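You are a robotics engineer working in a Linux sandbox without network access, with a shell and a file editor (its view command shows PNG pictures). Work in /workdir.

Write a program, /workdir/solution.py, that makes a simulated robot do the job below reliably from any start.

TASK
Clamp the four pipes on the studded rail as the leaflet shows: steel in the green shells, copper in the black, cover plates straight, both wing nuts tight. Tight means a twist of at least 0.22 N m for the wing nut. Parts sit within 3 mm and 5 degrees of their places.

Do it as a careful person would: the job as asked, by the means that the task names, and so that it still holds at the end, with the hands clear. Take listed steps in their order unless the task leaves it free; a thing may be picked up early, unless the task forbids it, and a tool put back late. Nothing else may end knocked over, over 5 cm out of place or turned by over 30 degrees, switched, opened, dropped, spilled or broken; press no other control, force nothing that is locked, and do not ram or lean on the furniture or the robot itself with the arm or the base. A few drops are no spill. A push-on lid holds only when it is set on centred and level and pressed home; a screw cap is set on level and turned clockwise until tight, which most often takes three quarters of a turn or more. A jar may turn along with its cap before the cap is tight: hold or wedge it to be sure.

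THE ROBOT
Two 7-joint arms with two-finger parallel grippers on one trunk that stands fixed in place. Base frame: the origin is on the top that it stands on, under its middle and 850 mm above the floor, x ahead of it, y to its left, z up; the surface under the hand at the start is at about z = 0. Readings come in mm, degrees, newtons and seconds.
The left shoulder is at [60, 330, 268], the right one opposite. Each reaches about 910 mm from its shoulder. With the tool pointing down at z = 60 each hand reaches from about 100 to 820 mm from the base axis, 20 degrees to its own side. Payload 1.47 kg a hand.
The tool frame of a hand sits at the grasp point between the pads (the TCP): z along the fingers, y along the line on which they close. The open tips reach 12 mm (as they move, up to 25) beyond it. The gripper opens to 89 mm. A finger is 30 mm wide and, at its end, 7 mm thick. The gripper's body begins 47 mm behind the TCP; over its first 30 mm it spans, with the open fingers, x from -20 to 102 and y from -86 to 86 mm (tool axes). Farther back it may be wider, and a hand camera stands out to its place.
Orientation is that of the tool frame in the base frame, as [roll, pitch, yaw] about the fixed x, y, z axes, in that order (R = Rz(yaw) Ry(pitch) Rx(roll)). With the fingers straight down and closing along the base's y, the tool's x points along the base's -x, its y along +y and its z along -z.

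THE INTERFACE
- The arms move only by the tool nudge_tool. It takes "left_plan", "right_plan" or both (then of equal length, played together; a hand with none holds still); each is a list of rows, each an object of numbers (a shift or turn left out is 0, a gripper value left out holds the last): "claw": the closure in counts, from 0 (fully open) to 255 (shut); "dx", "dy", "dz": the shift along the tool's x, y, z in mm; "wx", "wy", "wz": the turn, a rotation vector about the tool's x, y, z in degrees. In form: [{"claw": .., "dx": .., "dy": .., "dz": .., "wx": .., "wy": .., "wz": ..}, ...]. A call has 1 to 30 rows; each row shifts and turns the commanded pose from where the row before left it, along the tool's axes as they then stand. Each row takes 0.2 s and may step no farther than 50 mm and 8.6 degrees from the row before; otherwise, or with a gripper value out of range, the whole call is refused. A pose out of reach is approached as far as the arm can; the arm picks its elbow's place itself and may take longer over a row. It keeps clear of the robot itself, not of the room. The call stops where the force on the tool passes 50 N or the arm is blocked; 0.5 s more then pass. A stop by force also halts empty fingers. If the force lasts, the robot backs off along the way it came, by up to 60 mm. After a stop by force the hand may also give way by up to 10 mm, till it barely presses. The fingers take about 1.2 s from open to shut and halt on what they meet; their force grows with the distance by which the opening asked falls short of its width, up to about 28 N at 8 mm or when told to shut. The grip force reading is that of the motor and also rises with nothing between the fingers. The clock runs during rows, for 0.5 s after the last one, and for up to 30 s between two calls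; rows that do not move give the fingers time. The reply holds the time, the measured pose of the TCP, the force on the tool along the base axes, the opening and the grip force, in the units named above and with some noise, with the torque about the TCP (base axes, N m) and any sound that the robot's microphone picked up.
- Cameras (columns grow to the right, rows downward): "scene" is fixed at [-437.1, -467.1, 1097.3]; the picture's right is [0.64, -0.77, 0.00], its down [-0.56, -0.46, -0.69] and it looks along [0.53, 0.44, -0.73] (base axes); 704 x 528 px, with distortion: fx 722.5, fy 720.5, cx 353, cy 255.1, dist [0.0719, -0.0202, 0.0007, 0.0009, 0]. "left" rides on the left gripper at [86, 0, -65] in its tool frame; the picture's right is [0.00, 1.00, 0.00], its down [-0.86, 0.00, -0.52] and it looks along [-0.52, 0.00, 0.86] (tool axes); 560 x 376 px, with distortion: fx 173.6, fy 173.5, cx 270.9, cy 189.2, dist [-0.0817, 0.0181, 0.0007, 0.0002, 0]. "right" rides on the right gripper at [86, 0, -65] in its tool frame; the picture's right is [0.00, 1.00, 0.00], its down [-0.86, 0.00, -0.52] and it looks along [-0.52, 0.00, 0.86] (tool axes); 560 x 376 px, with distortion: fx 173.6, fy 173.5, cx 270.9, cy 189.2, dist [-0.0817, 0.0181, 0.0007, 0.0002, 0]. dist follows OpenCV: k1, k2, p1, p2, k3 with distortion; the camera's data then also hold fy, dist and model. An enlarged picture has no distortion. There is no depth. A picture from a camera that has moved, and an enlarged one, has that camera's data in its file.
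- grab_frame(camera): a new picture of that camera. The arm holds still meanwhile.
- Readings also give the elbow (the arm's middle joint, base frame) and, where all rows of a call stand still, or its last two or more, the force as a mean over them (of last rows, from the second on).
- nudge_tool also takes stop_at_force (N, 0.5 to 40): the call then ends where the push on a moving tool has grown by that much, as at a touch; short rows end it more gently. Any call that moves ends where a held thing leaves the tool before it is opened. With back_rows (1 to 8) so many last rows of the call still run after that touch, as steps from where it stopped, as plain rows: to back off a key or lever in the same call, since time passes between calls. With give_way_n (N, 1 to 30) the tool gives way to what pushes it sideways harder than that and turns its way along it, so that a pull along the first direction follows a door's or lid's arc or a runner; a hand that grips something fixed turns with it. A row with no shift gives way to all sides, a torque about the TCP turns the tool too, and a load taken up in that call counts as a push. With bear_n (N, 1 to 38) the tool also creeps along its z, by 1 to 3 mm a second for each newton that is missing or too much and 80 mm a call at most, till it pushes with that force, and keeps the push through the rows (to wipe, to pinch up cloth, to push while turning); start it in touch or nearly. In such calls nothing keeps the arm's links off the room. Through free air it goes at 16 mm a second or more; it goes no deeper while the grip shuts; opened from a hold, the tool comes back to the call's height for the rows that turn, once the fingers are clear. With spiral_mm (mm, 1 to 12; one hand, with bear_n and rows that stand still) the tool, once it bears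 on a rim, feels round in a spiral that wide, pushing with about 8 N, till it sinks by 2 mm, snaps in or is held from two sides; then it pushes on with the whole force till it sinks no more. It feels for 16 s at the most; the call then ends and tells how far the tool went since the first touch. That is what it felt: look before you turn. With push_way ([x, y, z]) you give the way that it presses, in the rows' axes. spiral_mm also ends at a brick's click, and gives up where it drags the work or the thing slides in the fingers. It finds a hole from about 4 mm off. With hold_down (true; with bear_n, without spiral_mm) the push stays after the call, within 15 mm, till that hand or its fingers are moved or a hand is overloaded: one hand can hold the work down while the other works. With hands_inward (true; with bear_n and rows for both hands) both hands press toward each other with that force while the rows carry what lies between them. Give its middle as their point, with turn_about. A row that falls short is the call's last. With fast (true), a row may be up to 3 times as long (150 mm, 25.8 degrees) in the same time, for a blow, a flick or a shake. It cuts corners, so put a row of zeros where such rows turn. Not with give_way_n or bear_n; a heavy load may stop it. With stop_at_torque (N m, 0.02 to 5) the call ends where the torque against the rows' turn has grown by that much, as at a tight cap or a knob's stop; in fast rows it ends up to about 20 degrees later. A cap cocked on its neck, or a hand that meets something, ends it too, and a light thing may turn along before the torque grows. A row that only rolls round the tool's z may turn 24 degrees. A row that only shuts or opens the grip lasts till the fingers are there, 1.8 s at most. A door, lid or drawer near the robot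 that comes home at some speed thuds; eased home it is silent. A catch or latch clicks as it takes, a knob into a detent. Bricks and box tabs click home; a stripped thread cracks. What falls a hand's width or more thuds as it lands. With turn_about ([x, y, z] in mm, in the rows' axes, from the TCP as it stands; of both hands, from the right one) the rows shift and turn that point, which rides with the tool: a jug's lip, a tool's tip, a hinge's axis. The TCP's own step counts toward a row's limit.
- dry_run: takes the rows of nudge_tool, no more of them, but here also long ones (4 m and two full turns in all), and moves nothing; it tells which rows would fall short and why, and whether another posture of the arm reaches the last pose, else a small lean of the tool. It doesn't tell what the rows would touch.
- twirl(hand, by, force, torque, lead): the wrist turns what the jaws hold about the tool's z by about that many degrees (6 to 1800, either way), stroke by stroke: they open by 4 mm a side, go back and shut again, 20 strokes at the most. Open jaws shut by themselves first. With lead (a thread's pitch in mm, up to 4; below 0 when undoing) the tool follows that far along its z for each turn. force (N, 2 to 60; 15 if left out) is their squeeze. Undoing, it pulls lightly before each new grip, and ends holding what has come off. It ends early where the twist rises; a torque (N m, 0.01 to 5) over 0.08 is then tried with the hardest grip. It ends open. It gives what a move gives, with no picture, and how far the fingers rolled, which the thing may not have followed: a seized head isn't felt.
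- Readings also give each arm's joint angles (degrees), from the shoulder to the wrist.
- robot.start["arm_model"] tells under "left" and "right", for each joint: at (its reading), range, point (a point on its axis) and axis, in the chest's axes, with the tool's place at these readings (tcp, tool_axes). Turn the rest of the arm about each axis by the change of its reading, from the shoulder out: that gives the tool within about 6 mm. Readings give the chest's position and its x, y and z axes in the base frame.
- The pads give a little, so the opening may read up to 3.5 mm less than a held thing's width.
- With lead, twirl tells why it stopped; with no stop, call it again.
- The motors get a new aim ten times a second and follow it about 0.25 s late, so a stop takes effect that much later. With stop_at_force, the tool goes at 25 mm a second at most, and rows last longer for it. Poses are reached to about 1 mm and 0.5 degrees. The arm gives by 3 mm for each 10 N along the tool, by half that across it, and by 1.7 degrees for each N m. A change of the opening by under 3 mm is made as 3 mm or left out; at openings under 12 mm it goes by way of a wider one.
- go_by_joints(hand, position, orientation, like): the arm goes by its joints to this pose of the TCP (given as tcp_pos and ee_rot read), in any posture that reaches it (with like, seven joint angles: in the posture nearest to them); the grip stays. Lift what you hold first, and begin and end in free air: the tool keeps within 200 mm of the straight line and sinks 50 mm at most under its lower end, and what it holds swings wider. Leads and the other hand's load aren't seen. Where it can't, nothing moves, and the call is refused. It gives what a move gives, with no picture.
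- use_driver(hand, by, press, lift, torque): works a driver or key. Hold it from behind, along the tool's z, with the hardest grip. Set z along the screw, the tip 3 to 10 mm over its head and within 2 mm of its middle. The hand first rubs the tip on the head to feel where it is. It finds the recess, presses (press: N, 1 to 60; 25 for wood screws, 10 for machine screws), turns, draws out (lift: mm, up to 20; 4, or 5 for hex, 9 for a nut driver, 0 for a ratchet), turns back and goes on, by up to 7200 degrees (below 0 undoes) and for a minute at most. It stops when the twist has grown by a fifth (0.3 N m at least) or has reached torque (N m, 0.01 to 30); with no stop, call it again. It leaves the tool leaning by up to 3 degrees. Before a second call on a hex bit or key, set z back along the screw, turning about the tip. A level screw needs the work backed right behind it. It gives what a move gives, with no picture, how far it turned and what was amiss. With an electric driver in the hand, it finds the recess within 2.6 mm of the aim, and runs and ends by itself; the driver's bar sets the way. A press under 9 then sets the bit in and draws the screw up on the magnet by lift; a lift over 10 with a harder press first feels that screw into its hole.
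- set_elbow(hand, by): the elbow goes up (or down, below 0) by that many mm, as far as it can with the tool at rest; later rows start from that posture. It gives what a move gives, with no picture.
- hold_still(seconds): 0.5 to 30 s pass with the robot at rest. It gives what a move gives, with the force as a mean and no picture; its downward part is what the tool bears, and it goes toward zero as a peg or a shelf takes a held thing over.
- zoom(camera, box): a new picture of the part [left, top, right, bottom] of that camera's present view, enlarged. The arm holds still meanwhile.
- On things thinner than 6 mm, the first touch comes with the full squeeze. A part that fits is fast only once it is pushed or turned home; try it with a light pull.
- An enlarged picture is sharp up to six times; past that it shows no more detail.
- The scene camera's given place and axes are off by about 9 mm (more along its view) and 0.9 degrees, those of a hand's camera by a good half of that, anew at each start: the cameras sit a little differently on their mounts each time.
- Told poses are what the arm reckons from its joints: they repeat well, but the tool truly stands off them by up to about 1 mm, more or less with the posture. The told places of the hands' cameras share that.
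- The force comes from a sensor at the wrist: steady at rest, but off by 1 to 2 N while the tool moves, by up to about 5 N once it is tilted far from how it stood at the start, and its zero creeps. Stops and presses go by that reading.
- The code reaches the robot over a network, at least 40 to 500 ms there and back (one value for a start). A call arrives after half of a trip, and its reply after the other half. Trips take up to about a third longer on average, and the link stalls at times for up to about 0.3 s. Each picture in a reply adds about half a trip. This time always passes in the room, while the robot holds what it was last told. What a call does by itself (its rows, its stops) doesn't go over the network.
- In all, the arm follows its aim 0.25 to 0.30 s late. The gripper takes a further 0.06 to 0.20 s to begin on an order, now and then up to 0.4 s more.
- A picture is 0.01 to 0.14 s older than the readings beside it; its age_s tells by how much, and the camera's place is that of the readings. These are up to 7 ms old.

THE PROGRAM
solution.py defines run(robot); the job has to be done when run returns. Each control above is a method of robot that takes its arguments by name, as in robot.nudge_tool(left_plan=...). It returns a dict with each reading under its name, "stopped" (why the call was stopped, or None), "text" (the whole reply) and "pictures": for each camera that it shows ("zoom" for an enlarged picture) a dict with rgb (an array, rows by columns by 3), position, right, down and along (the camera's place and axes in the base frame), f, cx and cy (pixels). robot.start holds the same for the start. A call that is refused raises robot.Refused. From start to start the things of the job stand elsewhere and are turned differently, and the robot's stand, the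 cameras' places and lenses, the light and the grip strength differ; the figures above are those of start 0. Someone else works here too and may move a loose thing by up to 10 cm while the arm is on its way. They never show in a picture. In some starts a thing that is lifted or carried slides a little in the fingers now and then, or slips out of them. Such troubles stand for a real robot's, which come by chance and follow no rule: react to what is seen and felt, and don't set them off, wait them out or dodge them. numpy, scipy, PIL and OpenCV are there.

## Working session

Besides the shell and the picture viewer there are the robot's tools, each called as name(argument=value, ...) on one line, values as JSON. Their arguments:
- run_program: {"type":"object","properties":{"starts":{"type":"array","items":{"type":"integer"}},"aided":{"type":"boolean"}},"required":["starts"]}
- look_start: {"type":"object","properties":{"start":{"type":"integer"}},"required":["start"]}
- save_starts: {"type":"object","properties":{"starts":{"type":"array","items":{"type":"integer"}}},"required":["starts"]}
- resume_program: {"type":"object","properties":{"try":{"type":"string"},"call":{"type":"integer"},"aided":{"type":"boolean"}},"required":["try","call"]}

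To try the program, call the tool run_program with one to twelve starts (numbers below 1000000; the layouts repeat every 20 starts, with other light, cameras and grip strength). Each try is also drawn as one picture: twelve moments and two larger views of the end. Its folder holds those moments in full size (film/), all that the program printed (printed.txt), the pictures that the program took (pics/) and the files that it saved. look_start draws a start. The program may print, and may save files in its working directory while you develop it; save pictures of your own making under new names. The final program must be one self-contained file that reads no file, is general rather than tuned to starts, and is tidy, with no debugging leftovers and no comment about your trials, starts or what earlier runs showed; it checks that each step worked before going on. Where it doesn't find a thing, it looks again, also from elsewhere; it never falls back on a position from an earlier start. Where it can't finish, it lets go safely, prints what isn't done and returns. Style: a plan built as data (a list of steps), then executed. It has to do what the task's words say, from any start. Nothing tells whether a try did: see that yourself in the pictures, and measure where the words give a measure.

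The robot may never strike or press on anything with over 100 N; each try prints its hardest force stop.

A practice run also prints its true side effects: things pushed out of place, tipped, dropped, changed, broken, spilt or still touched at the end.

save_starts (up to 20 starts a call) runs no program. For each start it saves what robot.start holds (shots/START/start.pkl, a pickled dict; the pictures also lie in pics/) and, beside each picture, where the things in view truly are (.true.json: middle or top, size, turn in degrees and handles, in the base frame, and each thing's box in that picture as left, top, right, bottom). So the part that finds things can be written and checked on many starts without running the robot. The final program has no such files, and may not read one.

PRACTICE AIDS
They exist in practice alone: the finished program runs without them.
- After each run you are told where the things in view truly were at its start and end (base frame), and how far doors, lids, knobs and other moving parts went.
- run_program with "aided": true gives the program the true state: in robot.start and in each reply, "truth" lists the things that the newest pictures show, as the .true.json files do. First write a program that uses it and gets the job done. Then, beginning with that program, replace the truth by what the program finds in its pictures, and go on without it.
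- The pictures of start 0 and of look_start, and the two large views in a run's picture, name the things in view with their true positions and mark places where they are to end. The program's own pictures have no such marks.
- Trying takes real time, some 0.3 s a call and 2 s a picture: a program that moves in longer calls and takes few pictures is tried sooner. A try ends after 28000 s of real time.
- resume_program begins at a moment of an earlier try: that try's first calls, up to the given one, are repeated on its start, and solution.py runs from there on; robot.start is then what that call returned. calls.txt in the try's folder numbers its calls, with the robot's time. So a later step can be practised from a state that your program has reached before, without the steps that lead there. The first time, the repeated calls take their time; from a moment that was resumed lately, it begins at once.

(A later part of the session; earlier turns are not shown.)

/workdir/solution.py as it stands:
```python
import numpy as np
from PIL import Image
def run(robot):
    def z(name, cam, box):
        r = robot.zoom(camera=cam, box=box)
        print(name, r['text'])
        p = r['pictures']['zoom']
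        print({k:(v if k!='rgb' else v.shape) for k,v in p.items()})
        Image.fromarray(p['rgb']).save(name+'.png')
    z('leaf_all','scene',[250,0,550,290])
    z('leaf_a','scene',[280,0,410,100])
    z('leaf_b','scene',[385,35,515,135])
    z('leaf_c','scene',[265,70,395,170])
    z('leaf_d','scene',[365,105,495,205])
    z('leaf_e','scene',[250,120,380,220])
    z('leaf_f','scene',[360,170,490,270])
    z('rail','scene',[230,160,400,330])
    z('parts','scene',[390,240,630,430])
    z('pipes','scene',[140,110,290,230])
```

```bash
cd /workdir; mkdir -p v; python3 - <<'EOF'
from PIL import Image, ImageDraw
for g in range(0,20,4):
    im=Image.new('RGB',(1408,1056))
    for i in range(4):
        a=Image.open(f'shots/{g+i}/pics/000_scene.png').convert('RGB')
        ImageDraw.Draw(a).text((5,5),str(g+i),fill=(255,0,0))
        im.paste(a,((i%2)*704,(i//2)*528))
    im.save(f'v/m{g}.png')
import pickle
for s in range(20):
    d=pickle.load(open(f'shots/{s}/start.pkl','rb'))
    p=d['pictures']
    print(s,d['left_tcp_pos'],d['left_ee_rot'],d['right_tcp_pos'],d['right_ee_rot'],p['scene']['position'],p['scene']['f'],p['left']['f'],p['left']['cx'],p['left']['cy'],p['left']['rgb'].shape,p['left']['dist'],p['right']['f'], d['arm_model']['left']['point'][0], d['chest position'])
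EOF
```

```text
0 [353.7, 168.2, 390.4] [-179.9, 0.1, 179.9] [365.5, -141.2, 339.0] [180.0, 0.0, 179.9] [-437.1 -467.1 1097.3] 722.5 173.6 270.9 189.2 (376, 560, 3) [-0.0817  0.0181  0.0007  0.0002  0.    ] 173.6 [60.0, 330.0, 0.0] [-0.0, -0.0, 268.0]
1 [384.3, 76.0, 408.3] [-180.0, 0.0, -180.0] [321.2, -224.9, 388.1] [-179.8, 0.0, -180.0] [-346.1 -382.3  820.3] 692.6 173.6 270.9 189.2 (376, 560, 3) [-0.0817  0.0181  0.0007  0.0002  0.    ] 173.6 [60.0, 330.0, 0.0] [-0.1, 0.0, 268.1]
2 [338.2, 197.6, 388.5] [180.0, 0.0, -180.0] [366.2, -137.8, 330.0] [-180.0, 0.1, -179.9] [-229.  -191.5 1018.4] 684.1 173.6 270.9 189.2 (376, 560, 3) [-0.0817  0.0181  0.0007  0.0002  0.    ] 173.6 [60.0, 330.0, 0.0] [-0.1, 0.1, 267.9]
3 [391.1, 23.0, 310.2] [180.0, 0.0, 179.9] [335.5, -319.0, 367.4] [-179.9, 0.0, -180.0] [-112.6  -84.2 1133.7] 686.6 173.6 270.9 189.2 (376, 560, 3) [-0.0817  0.0181  0.0007  0.0002  0.    ] 173.6 [60.0, 330.0, 0.0] [-0.1, 0.0, 268.0]
4 [319.2, 27.9, 413.1] [180.0, 0.0, -180.0] [373.5, -416.5, 404.2] [179.9, 0.0, 180.0] [-162.7  -77.9 1127.9] 722.5 173.6 270.9 189.2 (376, 560, 3) [-0.0817  0.0181  0.0007  0.0002  0.    ] 173.6 [60.0, 330.0, 0.0] [0.3, 0.0, 267.9]
5 [317.3, 39.0, 368.5] [179.9, 0.0, 179.9] [386.2, -253.7, 343.8] [-179.9, -0.1, -179.9] [-216.9 -406.5  882.3] 715.0 173.6 270.9 189.2 (376, 560, 3) [-0.0817  0.0181  0.0007  0.0002  0.    ] 173.6 [60.0, 330.0, 0.0] [0.1, -0.2, 268.0]
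6 [370.2, 128.2, 393.1] [-180.0, 0.0, -180.0] [433.8, -329.1, 357.0] [180.0, 0.1, -179.9] [-91.8  21.9 779.1] 285.7 173.6 270.9 189.2 (376, 560, 3) [-0.0817  0.0181  0.0007  0.0002  0.    ] 173.6 [60.0, 330.0, 0.0] [0.3, -0.0, 267.9]
7 [462.7, -12.0, 334.1] [-180.0, 0.0, 180.0] [345.0, -377.1, 340.0] [180.0, -0.1, -180.0] [ -52.3 -698.7  707.4] 660.2 173.6 270.9 189.2 (376, 560, 3) [-0.0817  0.0181  0.0007  0.0002  0.    ] 173.6 [60.0, 330.0, 0.0] [0.0, -0.0, 267.9]
8 [357.4, 159.1, 371.5] [179.9, 0.0, 179.8] [418.0, -198.6, 319.7] [180.0, 0.0, -180.0] [-199.4 -446.9  813.4] 582.0 173.6 270.9 189.2 (376, 560, 3) [-0.0817  0.0181  0.0007  0.0002  0.    ] 173.6 [60.0, 330.0, 0.0] [-0.0, -0.1, 268.0]
9 [461.6, 22.4, 336.7] [180.0, -0.1, 180.0] [360.6, -401.1, 349.2] [180.0, 0.0, 180.0] [ -98.4  -95.9 1090.4] 722.5 173.6 270.9 189.2 (376, 560, 3) [-0.0817  0.0181  0.0007  0.0002  0.    ] 173.6 [60.0, 330.0, 0.0] [0.1, 0.0, 268.1]
10 [385.1, 70.4, 328.7] [-180.0, 0.0, 179.9] [316.5, -231.0, 397.1] [-179.9, 0.2, 180.0] [-130.8 -300.   939.3] 600.6 173.6 270.9 189.2 (376, 560, 3) [-0.0817  0.0181  0.0007  0.0002  0.    ] 173.6 [60.0, 330.0, 0.0] [-0.1, 0.1, 267.9]
11 [462.4, 20.7, 394.8] [-180.0, 0.0, 180.0] [453.4, -443.4, 334.1] [-180.0, 0.1, -180.0] [-94.7  25.4 777.8] 286.1 173.6 270.9 189.2 (376, 560, 3) [-0.0817  0.0181  0.0007  0.0002  0.    ] 173.6 [60.0, 330.0, 0.0] [0.2, -0.0, 268.1]
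12 [320.0, -23.6, 413.3] [-180.0, 0.0, 180.0] [402.2, -492.9, 369.2] [180.0, 0.0, 180.0] [ -45.7  -51.9 1116.5] 696.9 173.6 270.9 189.2 (376, 560, 3) [-0.0817  0.0181  0.0007  0.0002  0.    ] 173.6 [60.0, 330.0, 0.0] [0.1, -0.1, 268.1]
13 [461.5, 25.1, 386.5] [179.9, -0.1, -179.9] [381.2, -491.0, 401.3] [-180.0, 0.0, -180.0] [ -65.6  -33.  1133.3] 722.5 173.6 270.9 189.2 (376, 560, 3) [-0.0817  0.0181  0.0007  0.0002  0.    ] 173.6 [60.0, 330.0, 0.0] [-0.1, -0.0, 268.3]
14 [347.0, 181.7, 398.6] [-180.0, 0.0, 180.0] [370.1, -127.4, 317.0] [-179.9, -0.1, -180.0] [-104.4 -170.1  972.2] 556.6 173.6 270.9 189.2 (376, 560, 3) [-0.0817  0.0181  0.0007  0.0002  0.    ] 173.6 [60.0, 330.0, 0.0] [0.1, 0.2, 268.2]
15 [319.1, -24.1, 413.7] [-180.0, 0.0, 180.0] [343.7, -309.6, 379.0] [-179.9, -0.1, -180.0] [-91.8  15.8 777.7] 283.4 173.6 270.9 189.2 (376, 560, 3) [-0.0817  0.0181  0.0007  0.0002  0.    ] 173.6 [60.0, 330.0, 0.0] [0.0, 0.1, 268.0]
16 [377.0, 105.9, 374.6] [180.0, 0.0, 179.9] [311.0, -237.8, 394.2] [180.0, -0.1, -180.0] [ -78.4  -29.3 1100.2] 608.1 173.6 270.9 189.2 (376, 560, 3) [-0.0817  0.0181  0.0007  0.0002  0.    ] 173.6 [60.0, 330.0, 0.0] [-0.2, 0.0, 268.1]
17 [318.8, 31.8, 408.6] [180.0, 0.0, -180.0] [332.5, -322.0, 390.4] [179.9, 0.1, 180.0] [ -52.7  -27.  1126.2] 722.5 173.6 270.9 189.2 (376, 560, 3) [-0.0817  0.0181  0.0007  0.0002  0.    ] 173.6 [60.0, 330.0, 0.0] [-0.1, -0.0, 267.8]
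18 [462.6, -8.7, 372.8] [-180.0, 0.0, -180.0] [408.0, -377.0, 308.8] [-180.0, 0.0, -180.0] [ -89.3   48.5 1136.8] 722.5 173.6 270.9 189.2 (376, 560, 3) [-0.0817  0.0181  0.0007  0.0002  0.    ] 173.6 [60.0, 330.0, 0.0] [0.1, 0.0, 268.1]
19 [385.7, 73.3, 376.7] [180.0, 0.1, 180.0] [326.6, -216.3, 386.7] [-180.0, 0.0, 180.0] [-114.7  -11.  1086.3] 619.9 173.6 270.9 189.2 (376, 560, 3) [-0.0817  0.0181  0.0007  0.0002  0.    ] 173.6 [60.0, 330.0, 0.0] [-0.2, -0.0, 267.9]
```

View /workdir/v/m0.png

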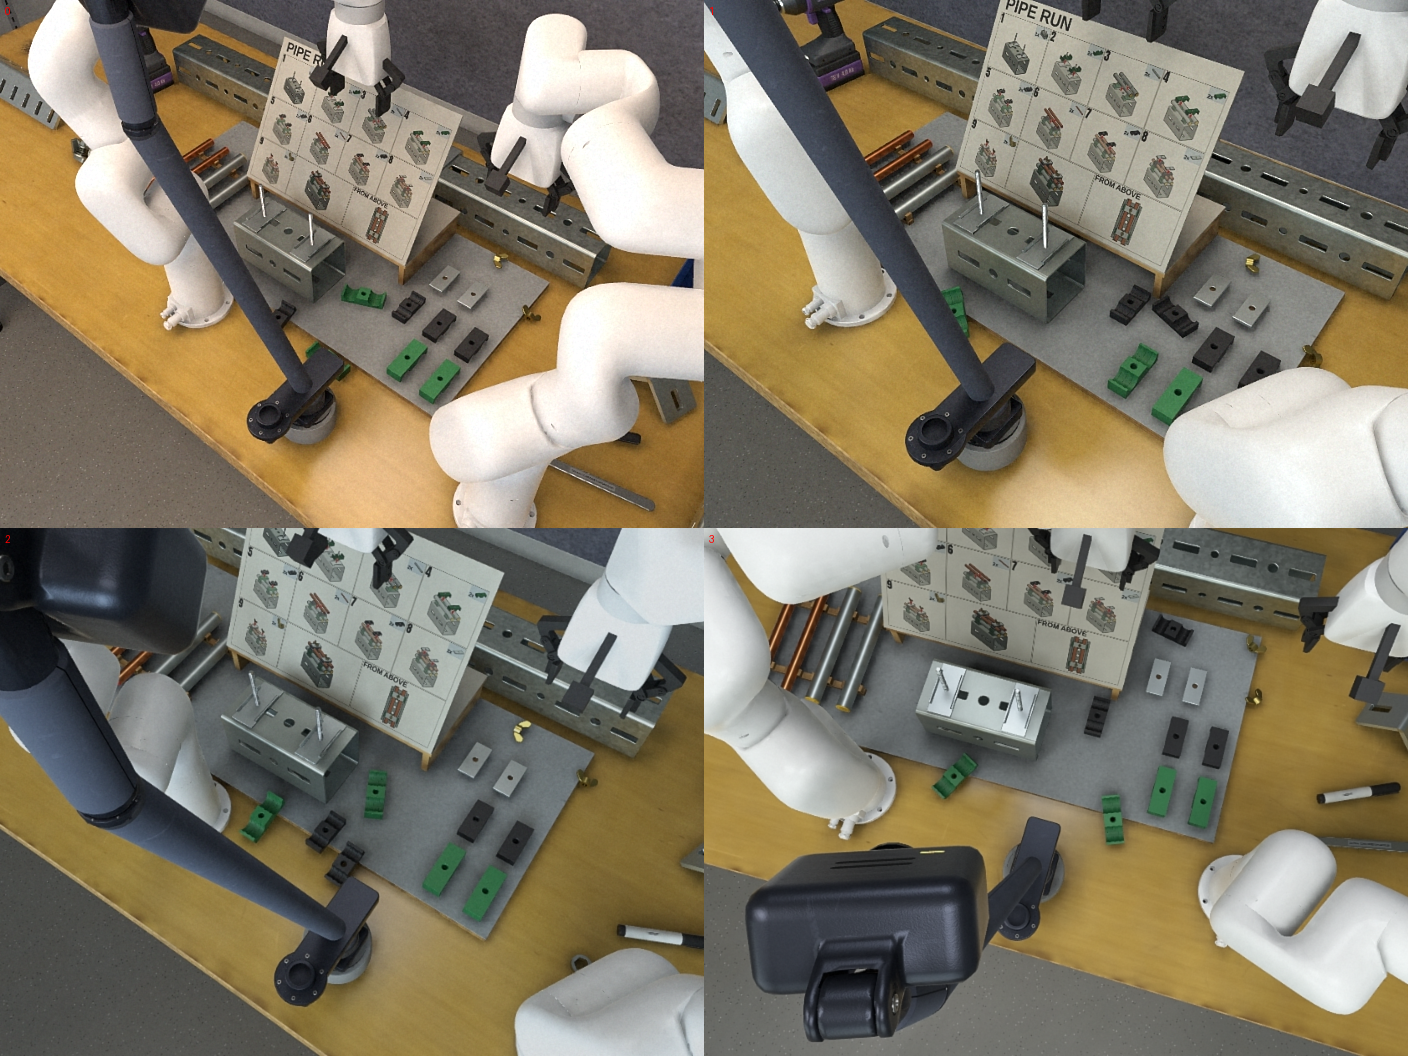

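View /workdir/v/m4.png

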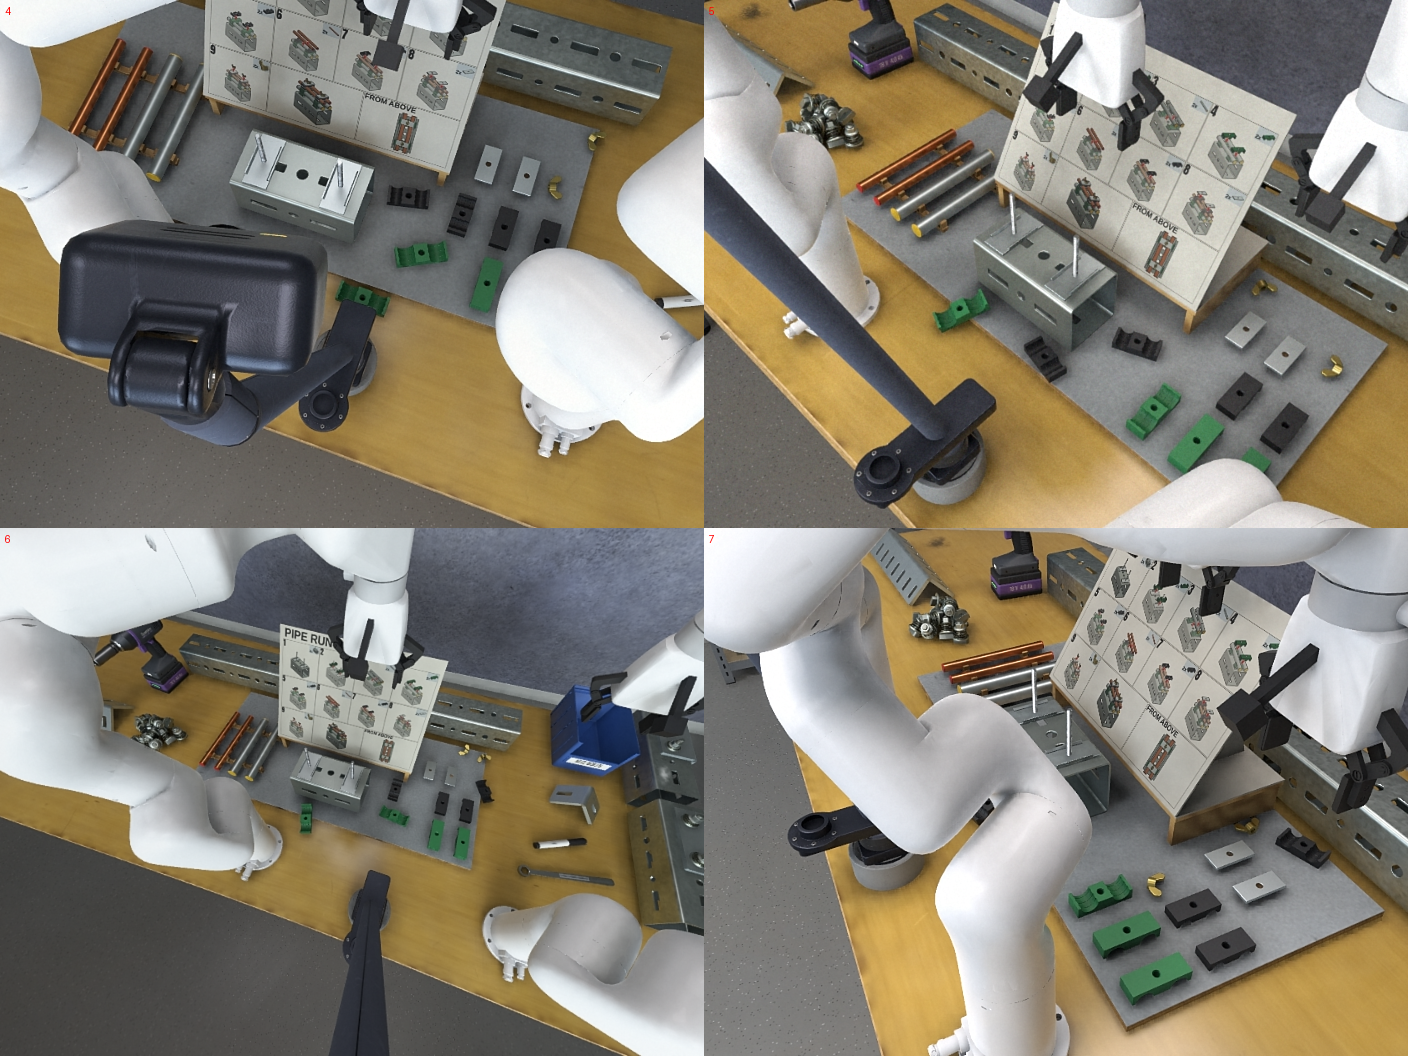

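View /workdir/v/m8.png

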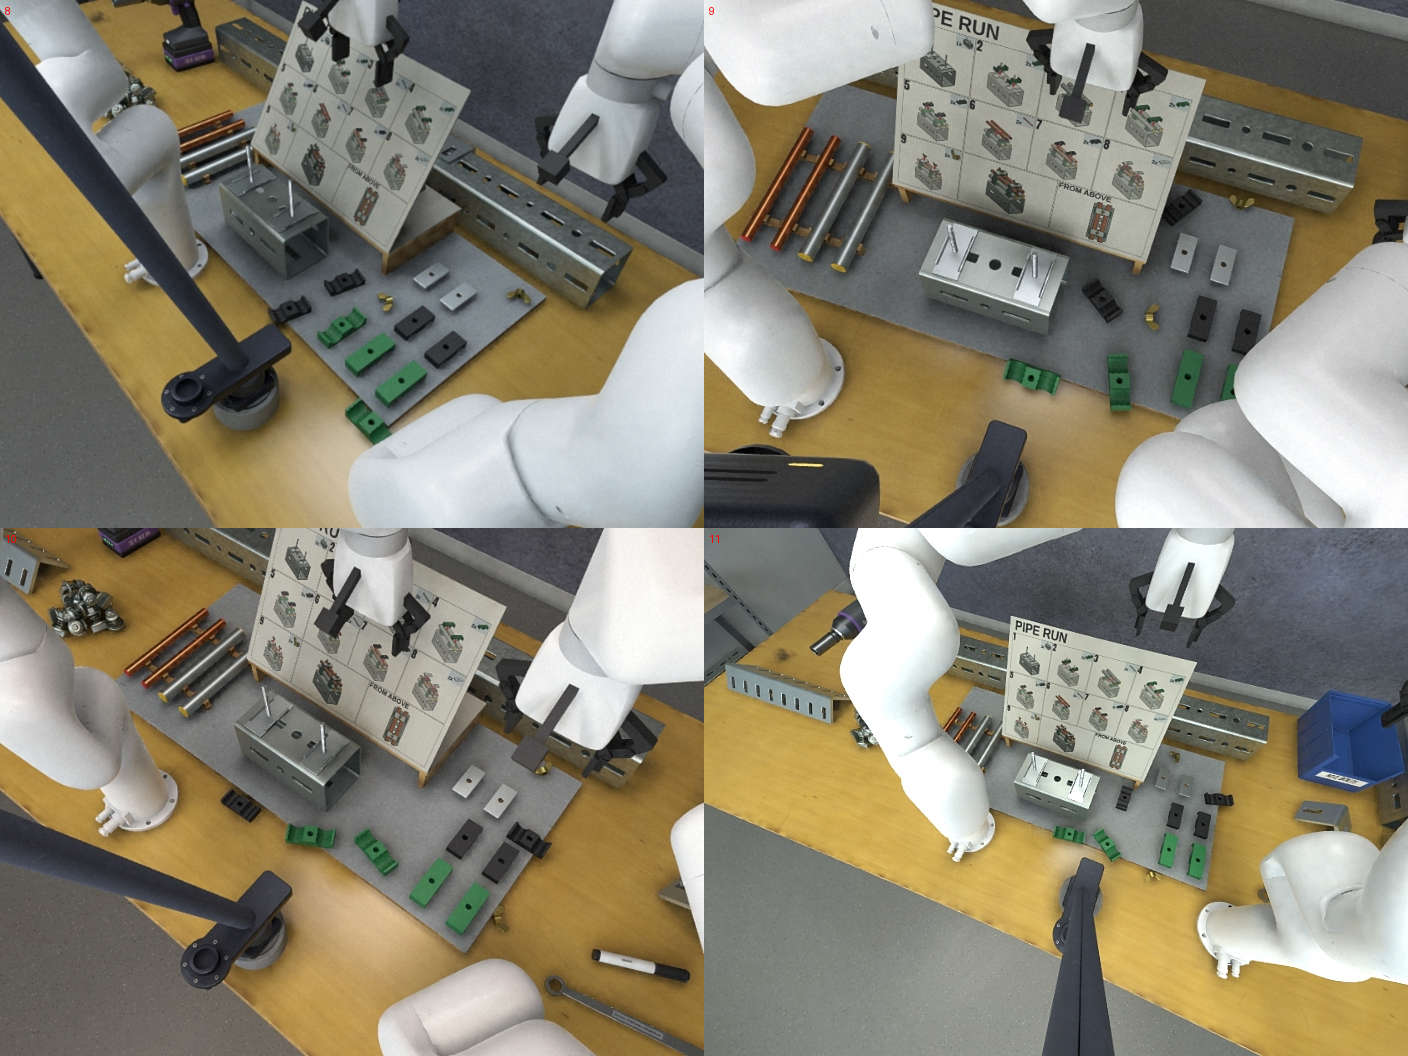

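View /workdir/v/m12.png

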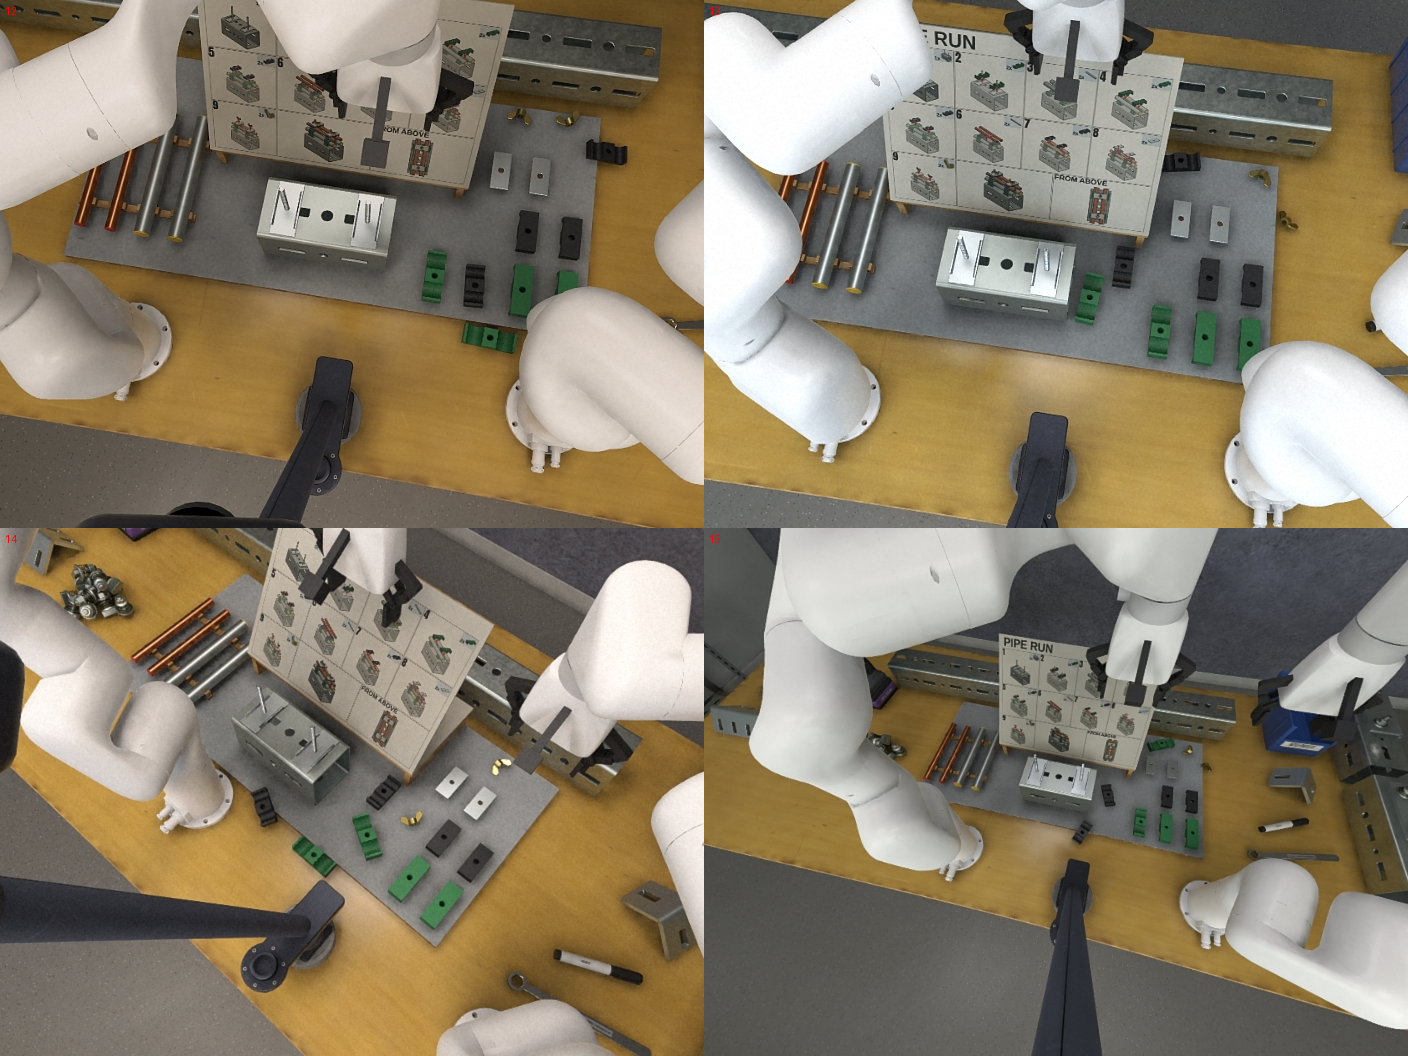

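View /workdir/v/m16.png

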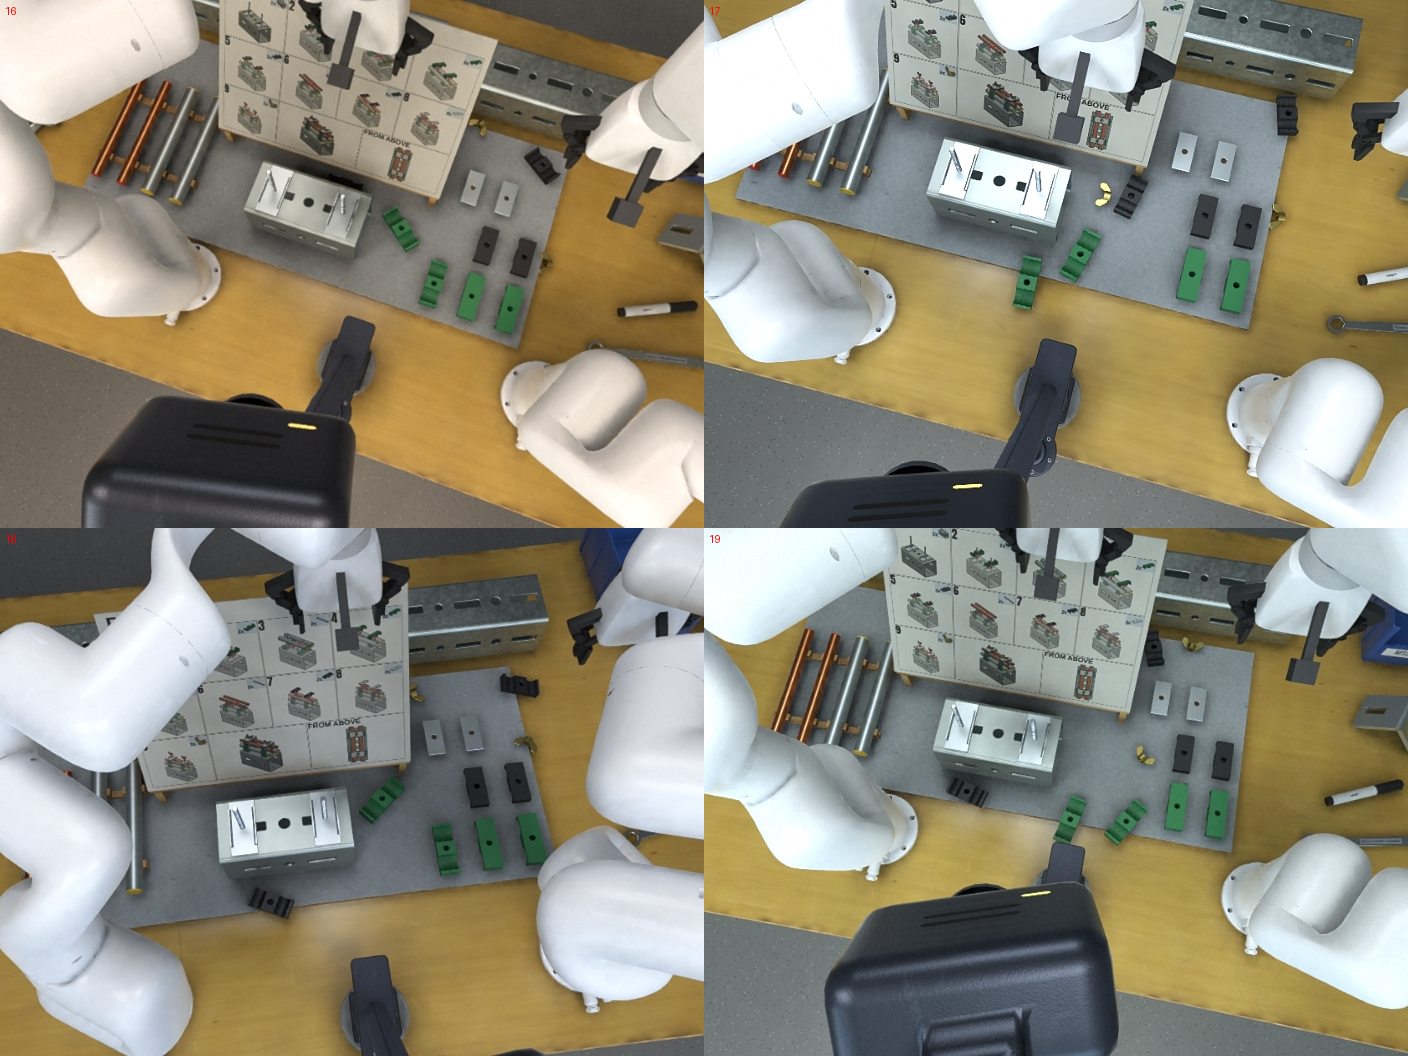

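```bash
cd /workdir; mkdir -p dev; cat > dev/plib.py <<'EOF'
import numpy as np, pickle, time
from PIL import Image
from scipy.spatial.transform import Rotation as Rot
def R_of(rpy): return Rot.from_euler('xyz', rpy, degrees=True).as_matrix()
def down(yaw=0, lean=0, side=0):
    # yaw 0: camera toward the robot
    return Rot.from_euler('z', yaw, degrees=True).as_matrix() @ np.diag([-1.,1,-1]) @ Rot.from_euler('y', lean, degrees=True).as_matrix() @ Rot.from_euler('x', side, degrees=True).as_matrix()
class P:
    def __init__(s, robot):
        s.r=robot; s.last=robot.start; s.n=0; s.log=[]
    def upd(s, r):
        if 'left_tcp_pos' in r: s.last=r
        return r
    def pose(s,h): return np.array(s.last[h+'_tcp_pos'],float), R_of(s.last[h+'_ee_rot'])
    def rows(s,h,p,R,step=45,ang=8,start=None):
        p0,R0=start or s.pose(h)
        p=np.array(p,float)
        rv=Rot.from_matrix(R0.T@R).as_rotvec()
        n=max(1,int(np.ceil(max(np.linalg.norm(p-p0)/step,np.degrees(np.linalg.norm(rv))/ang))))
        out=[];Rc=R0
        for i in range(n):
            d=Rc.T@(p-p0)/n; w=np.degrees(rv/n)
            out.append(dict(dx=d[0],dy=d[1],dz=d[2],wx=w[0],wy=w[1],wz=w[2]))
            Rc=Rc@Rot.from_rotvec(rv/n).as_matrix()
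        return [{k:float(v) for k,v in r.items()} for r in out]
    def move(s,h,p,R=None,step=45,ang=8,claw=None,verbose=True,**kw):
        if R is None: R=s.pose(h)[1]
        rows=s.rows(h,p,R,step,ang)
        if claw is not None: rows[0]['claw']=claw
        for i in range(0,len(rows),30):
            r=s.upd(s.r.nudge_tool(**{h+'_plan':rows[i:i+30]},**kw))
            if r['stopped']: break
        if verbose:
            q,Q=s.pose(h)
            print(h,'move',np.round(p,1),'err',np.round(q-p,1),round(np.degrees(Rot.from_matrix(Q.T@R).magnitude()),2),'stop',r['stopped'],'F',r[h+'_force'],'j',r[h+'_joint angles'],'t',r['time_s'],list(r.get('pictures',{})))
        return r
    def claw(s,h,c):
        r=s.upd(s.r.nudge_tool(**{h+'_plan':[{'claw':c}]}))
        print(h,'claw',c,'gap',r[h+'_finger_gap'],'f',r[h+'_finger_force'],'t',r['time_s'])
        return r
    def shot(s,h,name,box=None):
        r=s.r.grab_frame(camera=h) if box is None else s.r.zoom(camera=h,box=box)
        p=r['pictures'][h if box is None else 'zoom']
        Image.fromarray(p['rgb']).save(name+'.png')
        d=dict(p); d['hand']=h; d['reading']={k:v for k,v in s.last.items() if k not in('pictures','arm_model')}
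        d['truth']=r.get('truth'); d['box']=box
        pickle.dump(d,open(name+'.pkl','wb'))
        return r
EOF
cat > dev/p1.py <<'EOF'
def run(robot):
    s=P(robot)
    print(robot.start.keys())
    t=time.time()
    r=s.move('right',[300,-280,200],down(0))
    print(r['text']); print(r.keys(), time.time()-t)
    r=robot.dry_run(right_plan=s.rows('right',[900,-280,200],down(0),step=4000)); print(r)
    r=robot.dry_run(right_plan=s.rows('right',[300,-280,100],down(0),step=4000)); print(r)
    t=time.time()
    r=s.shot('right','a'); print(r['text'],r.keys(), time.time()-t)
    t=time.time()
    r=s.shot('right','b',[130,0,410,188]); print(r['text'],r.keys(), time.time()-t,r['pictures']['zoom']['rgb'].shape)
    r=s.shot('right','c',[200,150,340,290]); print(r['text'],r['pictures']['zoom']['rgb'].shape)
    s.move('right',[318,-214,70],down(0))
    s.shot('right','d'); s.shot('right','e',[215,120,325,195])
    for c in [50,100,150,200,230,245,255]:
        s.claw('right',c)
    s.shot('right','f'); s.shot('right','g',[200,200,340,294])
    s.claw('right',0)
    s.move('left',[300,50,340],down(0))
    s.move('left',[290,50,260],down(0))
    s.shot('left','h'); s.shot('left','i',[170,50,370,184])
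    s.move('left',[340,370,260],down(0))
    s.move('left',[340,370,150],down(0))
    s.shot('left','j'); s.shot('left','k',[130,20,410,208])
EOF
cat dev/plib.py dev/p1.py > solution.py
```

```text
(no output)
```

run_program(starts=[7])

```text
start 7: the program ran to its end; ended at 34 s after 27 calls; force stops 0; side effects: none; picture: runs/004_start7/film.png
truly, at the start (base frame, mm): green clamp shell middle [169.0, -104.0, 18.0], turned -47.0 degrees; green clamp shell middle [240.0, -200.0, 21.0], turned -90.0 degrees; green clamp shell middle [240.0, -270.0, 21.0], turned -90.0 degrees; green clamp shell middle [240.0, -340.0, 21.0], turned -90.0 degrees; steel pipe middle [340.0, 295.0, 32.0], turned 0.0 degrees; steel pipe middle [340.0, 351.0, 32.0], turned 0.0 degrees; black clamp shell middle [546.0, -245.0, 19.0], turned 19.0 degrees; black clamp shell middle [171.0, 40.0, 17.0], turned -77.0 degrees; black clamp shell middle [341.0, -270.0, 19.0], turned -90.0 degrees; black clamp shell middle [341.0, -340.0, 19.0], turned -90.0 degrees; copper pipe middle [340.0, 404.0, 29.0], turned 0.0 degrees; copper pipe middle [340.0, 454.0, 29.0], turned 0.0 degrees; cover plate middle [440.0, -215.0, 24.0], turned -90.0 degrees; cover plate middle [440.0, -280.0, 24.0], turned -90.0 degrees; wing nut middle [318.0, -214.0, 20.0], turned 49.0 degrees; wing nut middle [504.0, -176.0, 20.0], turned 178.0 degrees
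truly, at the end (base frame, mm): green clamp shell middle [169.0, -104.0, 18.0], turned -47.0 degrees; green clamp shell middle [240.0, -200.0, 21.0], turned -90.0 degrees; green clamp shell middle [240.0, -270.0, 21.0], turned -90.0 degrees; green clamp shell middle [240.0, -340.0, 21.0], turned -90.0 degrees; steel pipe middle [340.0, 295.0, 32.0], turned 0.0 degrees; steel pipe middle [340.0, 351.0, 32.0], turned 0.0 degrees; black clamp shell middle [546.0, -245.0, 19.0], turned 19.0 degrees; black clamp shell middle [171.0, 40.0, 17.0], turned -77.0 degrees; black clamp shell middle [341.0, -270.0, 19.0], turned -90.0 degrees; black clamp shell middle [341.0, -340.0, 19.0], turned -90.0 degrees; copper pipe middle [340.0, 404.0, 29.0], turned 0.0 degrees; copper pipe middle [340.0, 454.0, 29.0], turned 0.0 degrees; cover plate middle [440.0, -215.0, 24.0], turned -90.0 degrees; cover plate middle [440.0, -280.0, 24.0], turned -90.0 degrees; wing nut middle [318.0, -214.0, 20.0], turned 49.0 degrees; wing nut middle [504.0, -176.0, 20.0], turned 178.0 degrees
: 0.1
right_joint angles: [-37.3, -61.4, 40.0, 156.7, 34.7, 80.1, 157.8]
right_elbow: [-109.0, -158.9, 443.0]
right joints allow a turn about the tool's z of: [20.0, -360.0]
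chest position: [0.0, -0.0, 267.9]
chest axes: [[1.0, 0.0, 0.0], [0.0, 1.0, 0.0], [0.0, 0.0, 1.0]]
dict_keys(['stopped', 'text', 'time_s', 'left_tcp_pos', 'left_ee_rot', 'left_force', 'left_wrist_torque', 'left_finger_gap', 'left_finger_force', 'left_joint angles', 'left_elbow', 'right_tcp_pos', 'right_ee_rot', 'right_force', 'right_wrist_torque', 'right_finger_gap', 'right_finger_force', 'right_joint angles', 'right_elbow', "right joints allow a turn about the tool's z of", 'chest position', 'chest axes', 'pictures']) 1.1680552959442139
{'stopped': None, 'text': 'right hand would fall short: row 1 (row 1: joint 7 at its end (1 is at the shoulder); short by 142.0 mm and 0.0 degrees; no clear posture reaches the last pose from here)', 'right hand would fall short': 'row 1 (row 1: joint 7 at its end (1 is at the shoulder); short by 142.0 mm and 0.0 degrees; no clear posture reaches the last pose from here)', 'pictures': {}}
{'stopped': None, 'text': 'every row is in reach', 'every row is in reach': '', 'pictures': {}}
taken dict_keys(['stopped', 'text', 'taken', 'pictures']) 1.4037439823150635
1.80 times; it has an f, cx and cy of its own dict_keys(['stopped', 'text', '1.80 times; it has an f, cx and cy of its own', 'pictures']) 1.2982196807861328 (375, 560, 3)
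2.59 times; it has an f, cx and cy of its own (375, 560, 3)
right move [ 318 -214   70] err [ 0.6 -0.1  0.2] 0.24 stop None F [0.5, -0.2, 0.2] j [-39.7, -46.2, 72.0, 160.9, 57.3, 54.5, 162.9] t 6.5 []
right claw 50 gap 71.9 f 0.2 t 9.6
right claw 100 gap 54.1 f 0.1 t 11.2
right claw 150 gap 37.0 f 0.1 t 12.8
right claw 200 gap 18.8 f 0.1 t 14.4
right claw 230 gap 7.9 f 0.0 t 16.0
right claw 245 gap 4.0 f 0.0 t 17.8
right claw 255 gap 0.0 f 22.7 t 19.5
right claw 0 gap 88.8 f 0.1 t 23.4
left move [300  50 340] err [-0.3 -0.7 -0.5] 0.1 stop None F [-0.1, -0.1, -0.1] j [33.7, -21.9, 12.8, 119.7, 4.8, 81.7, -135.1] t 25.4 []
left move [290  50 260] err [-0.4  0.5  0.5] 0.14 stop None F [-0.3, -0.1, 0.0] j [34.8, -22.7, 13.7, 133.2, 5.6, 69.2, -134.5] t 26.8 []
left move [340 370 260] err [-0.4  0.2 -0.5] 0.1 stop None F [-0.1, -0.3, -0.1] j [29.4, -45.6, -28.7, 144.5, -20.4, 78.0, -167.2] t 31.0 []
left move [340 370 150] err [-0.4 -0.8 -0.2] 0.2 stop None F [0.0, 0.0, 0.2] j [32.2, -40.9, -39.9, 158.2, -29.3, 59.1, -164.0] t 32.6 []
```

```bash
cd /workdir; head -40 runs/004_start7/printed.txt; cat runs/004_start7/calls.txt; cat > dev/mont.py <<'EOF'
import sys
from PIL import Image, ImageDraw
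out=sys.argv[1]; cols=int(sys.argv[2]); fs=sys.argv[3:]
ims=[Image.open(f).convert('RGB') for f in fs]
w=max(i.width for i in ims); h=max(i.height for i in ims)
rows=(len(ims)+cols-1)//cols
m=Image.new('RGB',(w*cols,h*rows))
for k,(f,i) in enumerate(zip(fs,ims)):
    ImageDraw.Draw(i).text((4,4),f.split('/')[-1],fill=(255,0,0))
    m.paste(i,((k%cols)*w,(k//cols)*h))
m.save(out)
EOF
cd runs/004_start7; python3 ../../dev/mont.py ../../v/a.png 3 a.png b.png d.png e.png f.png g.png h.png i.png k.png
```

```text
dict_keys(['stopped', 'text', 'time_s', 'left_tcp_pos', 'left_ee_rot', 'left_force', 'left_wrist_torque', 'left_finger_gap', 'left_finger_force', 'left_joint angles', 'left_elbow', 'right_tcp_pos', 'right_ee_rot', 'right_force', 'right_wrist_torque', 'right_finger_gap', 'right_finger_force', 'right_joint angles', 'right_elbow', 'chest position', 'chest axes', 'pictures', 'arm_model'])
right move [ 300 -280  200] err [-0.4  0.2  0.1] 0.3 stop None F [-0.2, -0.1, 0.2] j [-37.3, -61.4, 40.0, 156.7, 34.7, 80.1, 157.8] t 1.6 []
time_s: 1.6
left_tcp_pos: [462.7, -12.1, 334.1]
left_ee_rot: [-180.0, 0.0, 180.0]
left_force: [0.0, -0.1, 0.0]
left_wrist_torque: [0.02, 0.0, 0.0]
left_finger_gap: 88.8
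left_finger_force: 0.0
left_joint angles: [31.2, 10.2, 10.3, 87.2, -1.8, 82.7, -138.3]
left_elbow: [143.1, 269.1, 546.9]
right_tcp_pos: [299.6, -279.8, 200.1]
right_ee_rot: [-179.8, -0.2, 179.9]
right_force: [-0.2, -0.1, 0.2]
right_wrist_torque: [0.01, -0.02, -0.01]
right_finger_gap: 88.8
right_finger_force: 0.1
right_joint angles: [-37.3, -61.4, 40.0, 156.7, 34.7, 80.1, 157.8]
right_elbow: [-109.0, -158.9, 443.0]
right joints allow a turn about the tool's z of: [20.0, -360.0]
chest position: [0.0, -0.0, 267.9]
chest axes: [[1.0, 0.0, 0.0], [0.0, 1.0, 0.0], [0.0, 0.0, 1.0]]
dict_keys(['stopped', 'text', 'time_s', 'left_tcp_pos', 'left_ee_rot', 'left_force', 'left_wrist_torque', 'left_finger_gap', 'left_finger_force', 'left_joint angles', 'left_elbow', 'right_tcp_pos', 'right_ee_rot', 'right_force', 'right_wrist_torque', 'right_finger_gap', 'right_finger_force', 'right_joint angles', 'right_elbow', "right joints allow a turn about the tool's z of", 'chest position', 'chest axes', 'pictures']) 1.1680552959442139
{'stopped': None, 'text': 'right hand would fall short: row 1 (row 1: joint 7 at its end (1 is at the shoulder); short by 142.0 mm and 0.0 degrees; no clear posture reaches the last pose from here)', 'right hand would fall short': 'row 1 (row 1: joint 7 at its end (1 is at the shoulder); short by 142.0 mm and 0.0 degrees; no clear posture reaches the last pose from here)', 'pictures': {}}
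{'stopped': None, 'text': 'every row is in reach', 'every row is in reach': '', 'pictures': {}}
taken dict_keys(['stopped', 'text', 'taken', 'pictures']) 1.4037439823150635
1.80 times; it has an f, cx and cy of its own dict_keys(['stopped', 'text', '1.80 times; it has an f, cx and cy of its own', 'pictures']) 1.2982196807861328 (375, 560, 3)
2.59 times; it has an f, cx and cy of its own (375, 560, 3)
right move [ 318 -214   70] err [ 0.6 -0.1  0.2] 0.24 stop None F [0.5, -0.2, 0.2] j [-39.7, -46.2, 72.0, 160.9, 57.3, 54.5, 162.9] t 6.5 []
right claw 50 gap 71.9 f 0.2 t 9.6
right claw 100 gap 54.1 f 0.1 t 11.2
right claw 150 gap 37.0 f 0.1 t 12.8
right claw 200 gap 18.8 f 0.1 t 14.4
right claw 230 gap 7.9 f 0.0 t 16.0
right claw 245 gap 4.0 f 0.0 t 17.8
right claw 255 gap 0.0 f 22.7 t 19.5
right claw 0 gap 88.8 f 0.1 t 23.4
left move [300  50 340] err [-0.3 -0.7 -0.5] 0.1 stop None F [-0.1, -0.1, -0.1] j [33.7, -21.9, 12.8, 119.7, 4.8, 81.7, -135.1] t 25.4 []
left move [290  50 260] err [-0.4  0.5  0.5] 0.14 stop None F [-0.3, -0.1, 0.0] j [34.8, -22.7, 13.7, 133.2, 5.6, 69.2, -134.5] t 26.8 []
left move [340 370 260] err [-0.4  0.2 -0.5] 0.1 stop None F [-0.1, -0.3, -0.1] j [29.4, -45.6, -28.7, 144.5, -20.4, 78.0, -167.2] t 31.0 []
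1 1.6 s nudge_tool
2 2.0 s dry_run
3 2.5 s dry_run
4 2.9 s grab_frame
5 3.6 s zoom
6 4.4 s zoom
7 6.5 s nudge_tool
8 6.9 s grab_frame
9 7.7 s zoom
10 9.6 s nudge_tool
11 11.2 s nudge_tool
12 12.8 s nudge_tool
13 14.4 s nudge_tool
14 16.0 s nudge_tool
15 17.8 s nudge_tool
16 19.5 s nudge_tool
17 19.9 s grab_frame
18 20.7 s zoom
19 23.4 s nudge_tool
20 25.4 s nudge_tool
21 26.8 s nudge_tool
22 27.2 s grab_frame
23 27.9 s zoom
24 31.0 s nudge_tool
25 32.6 s nudge_tool
26 33.0 s grab_frame
27 33.7 s zoom
```

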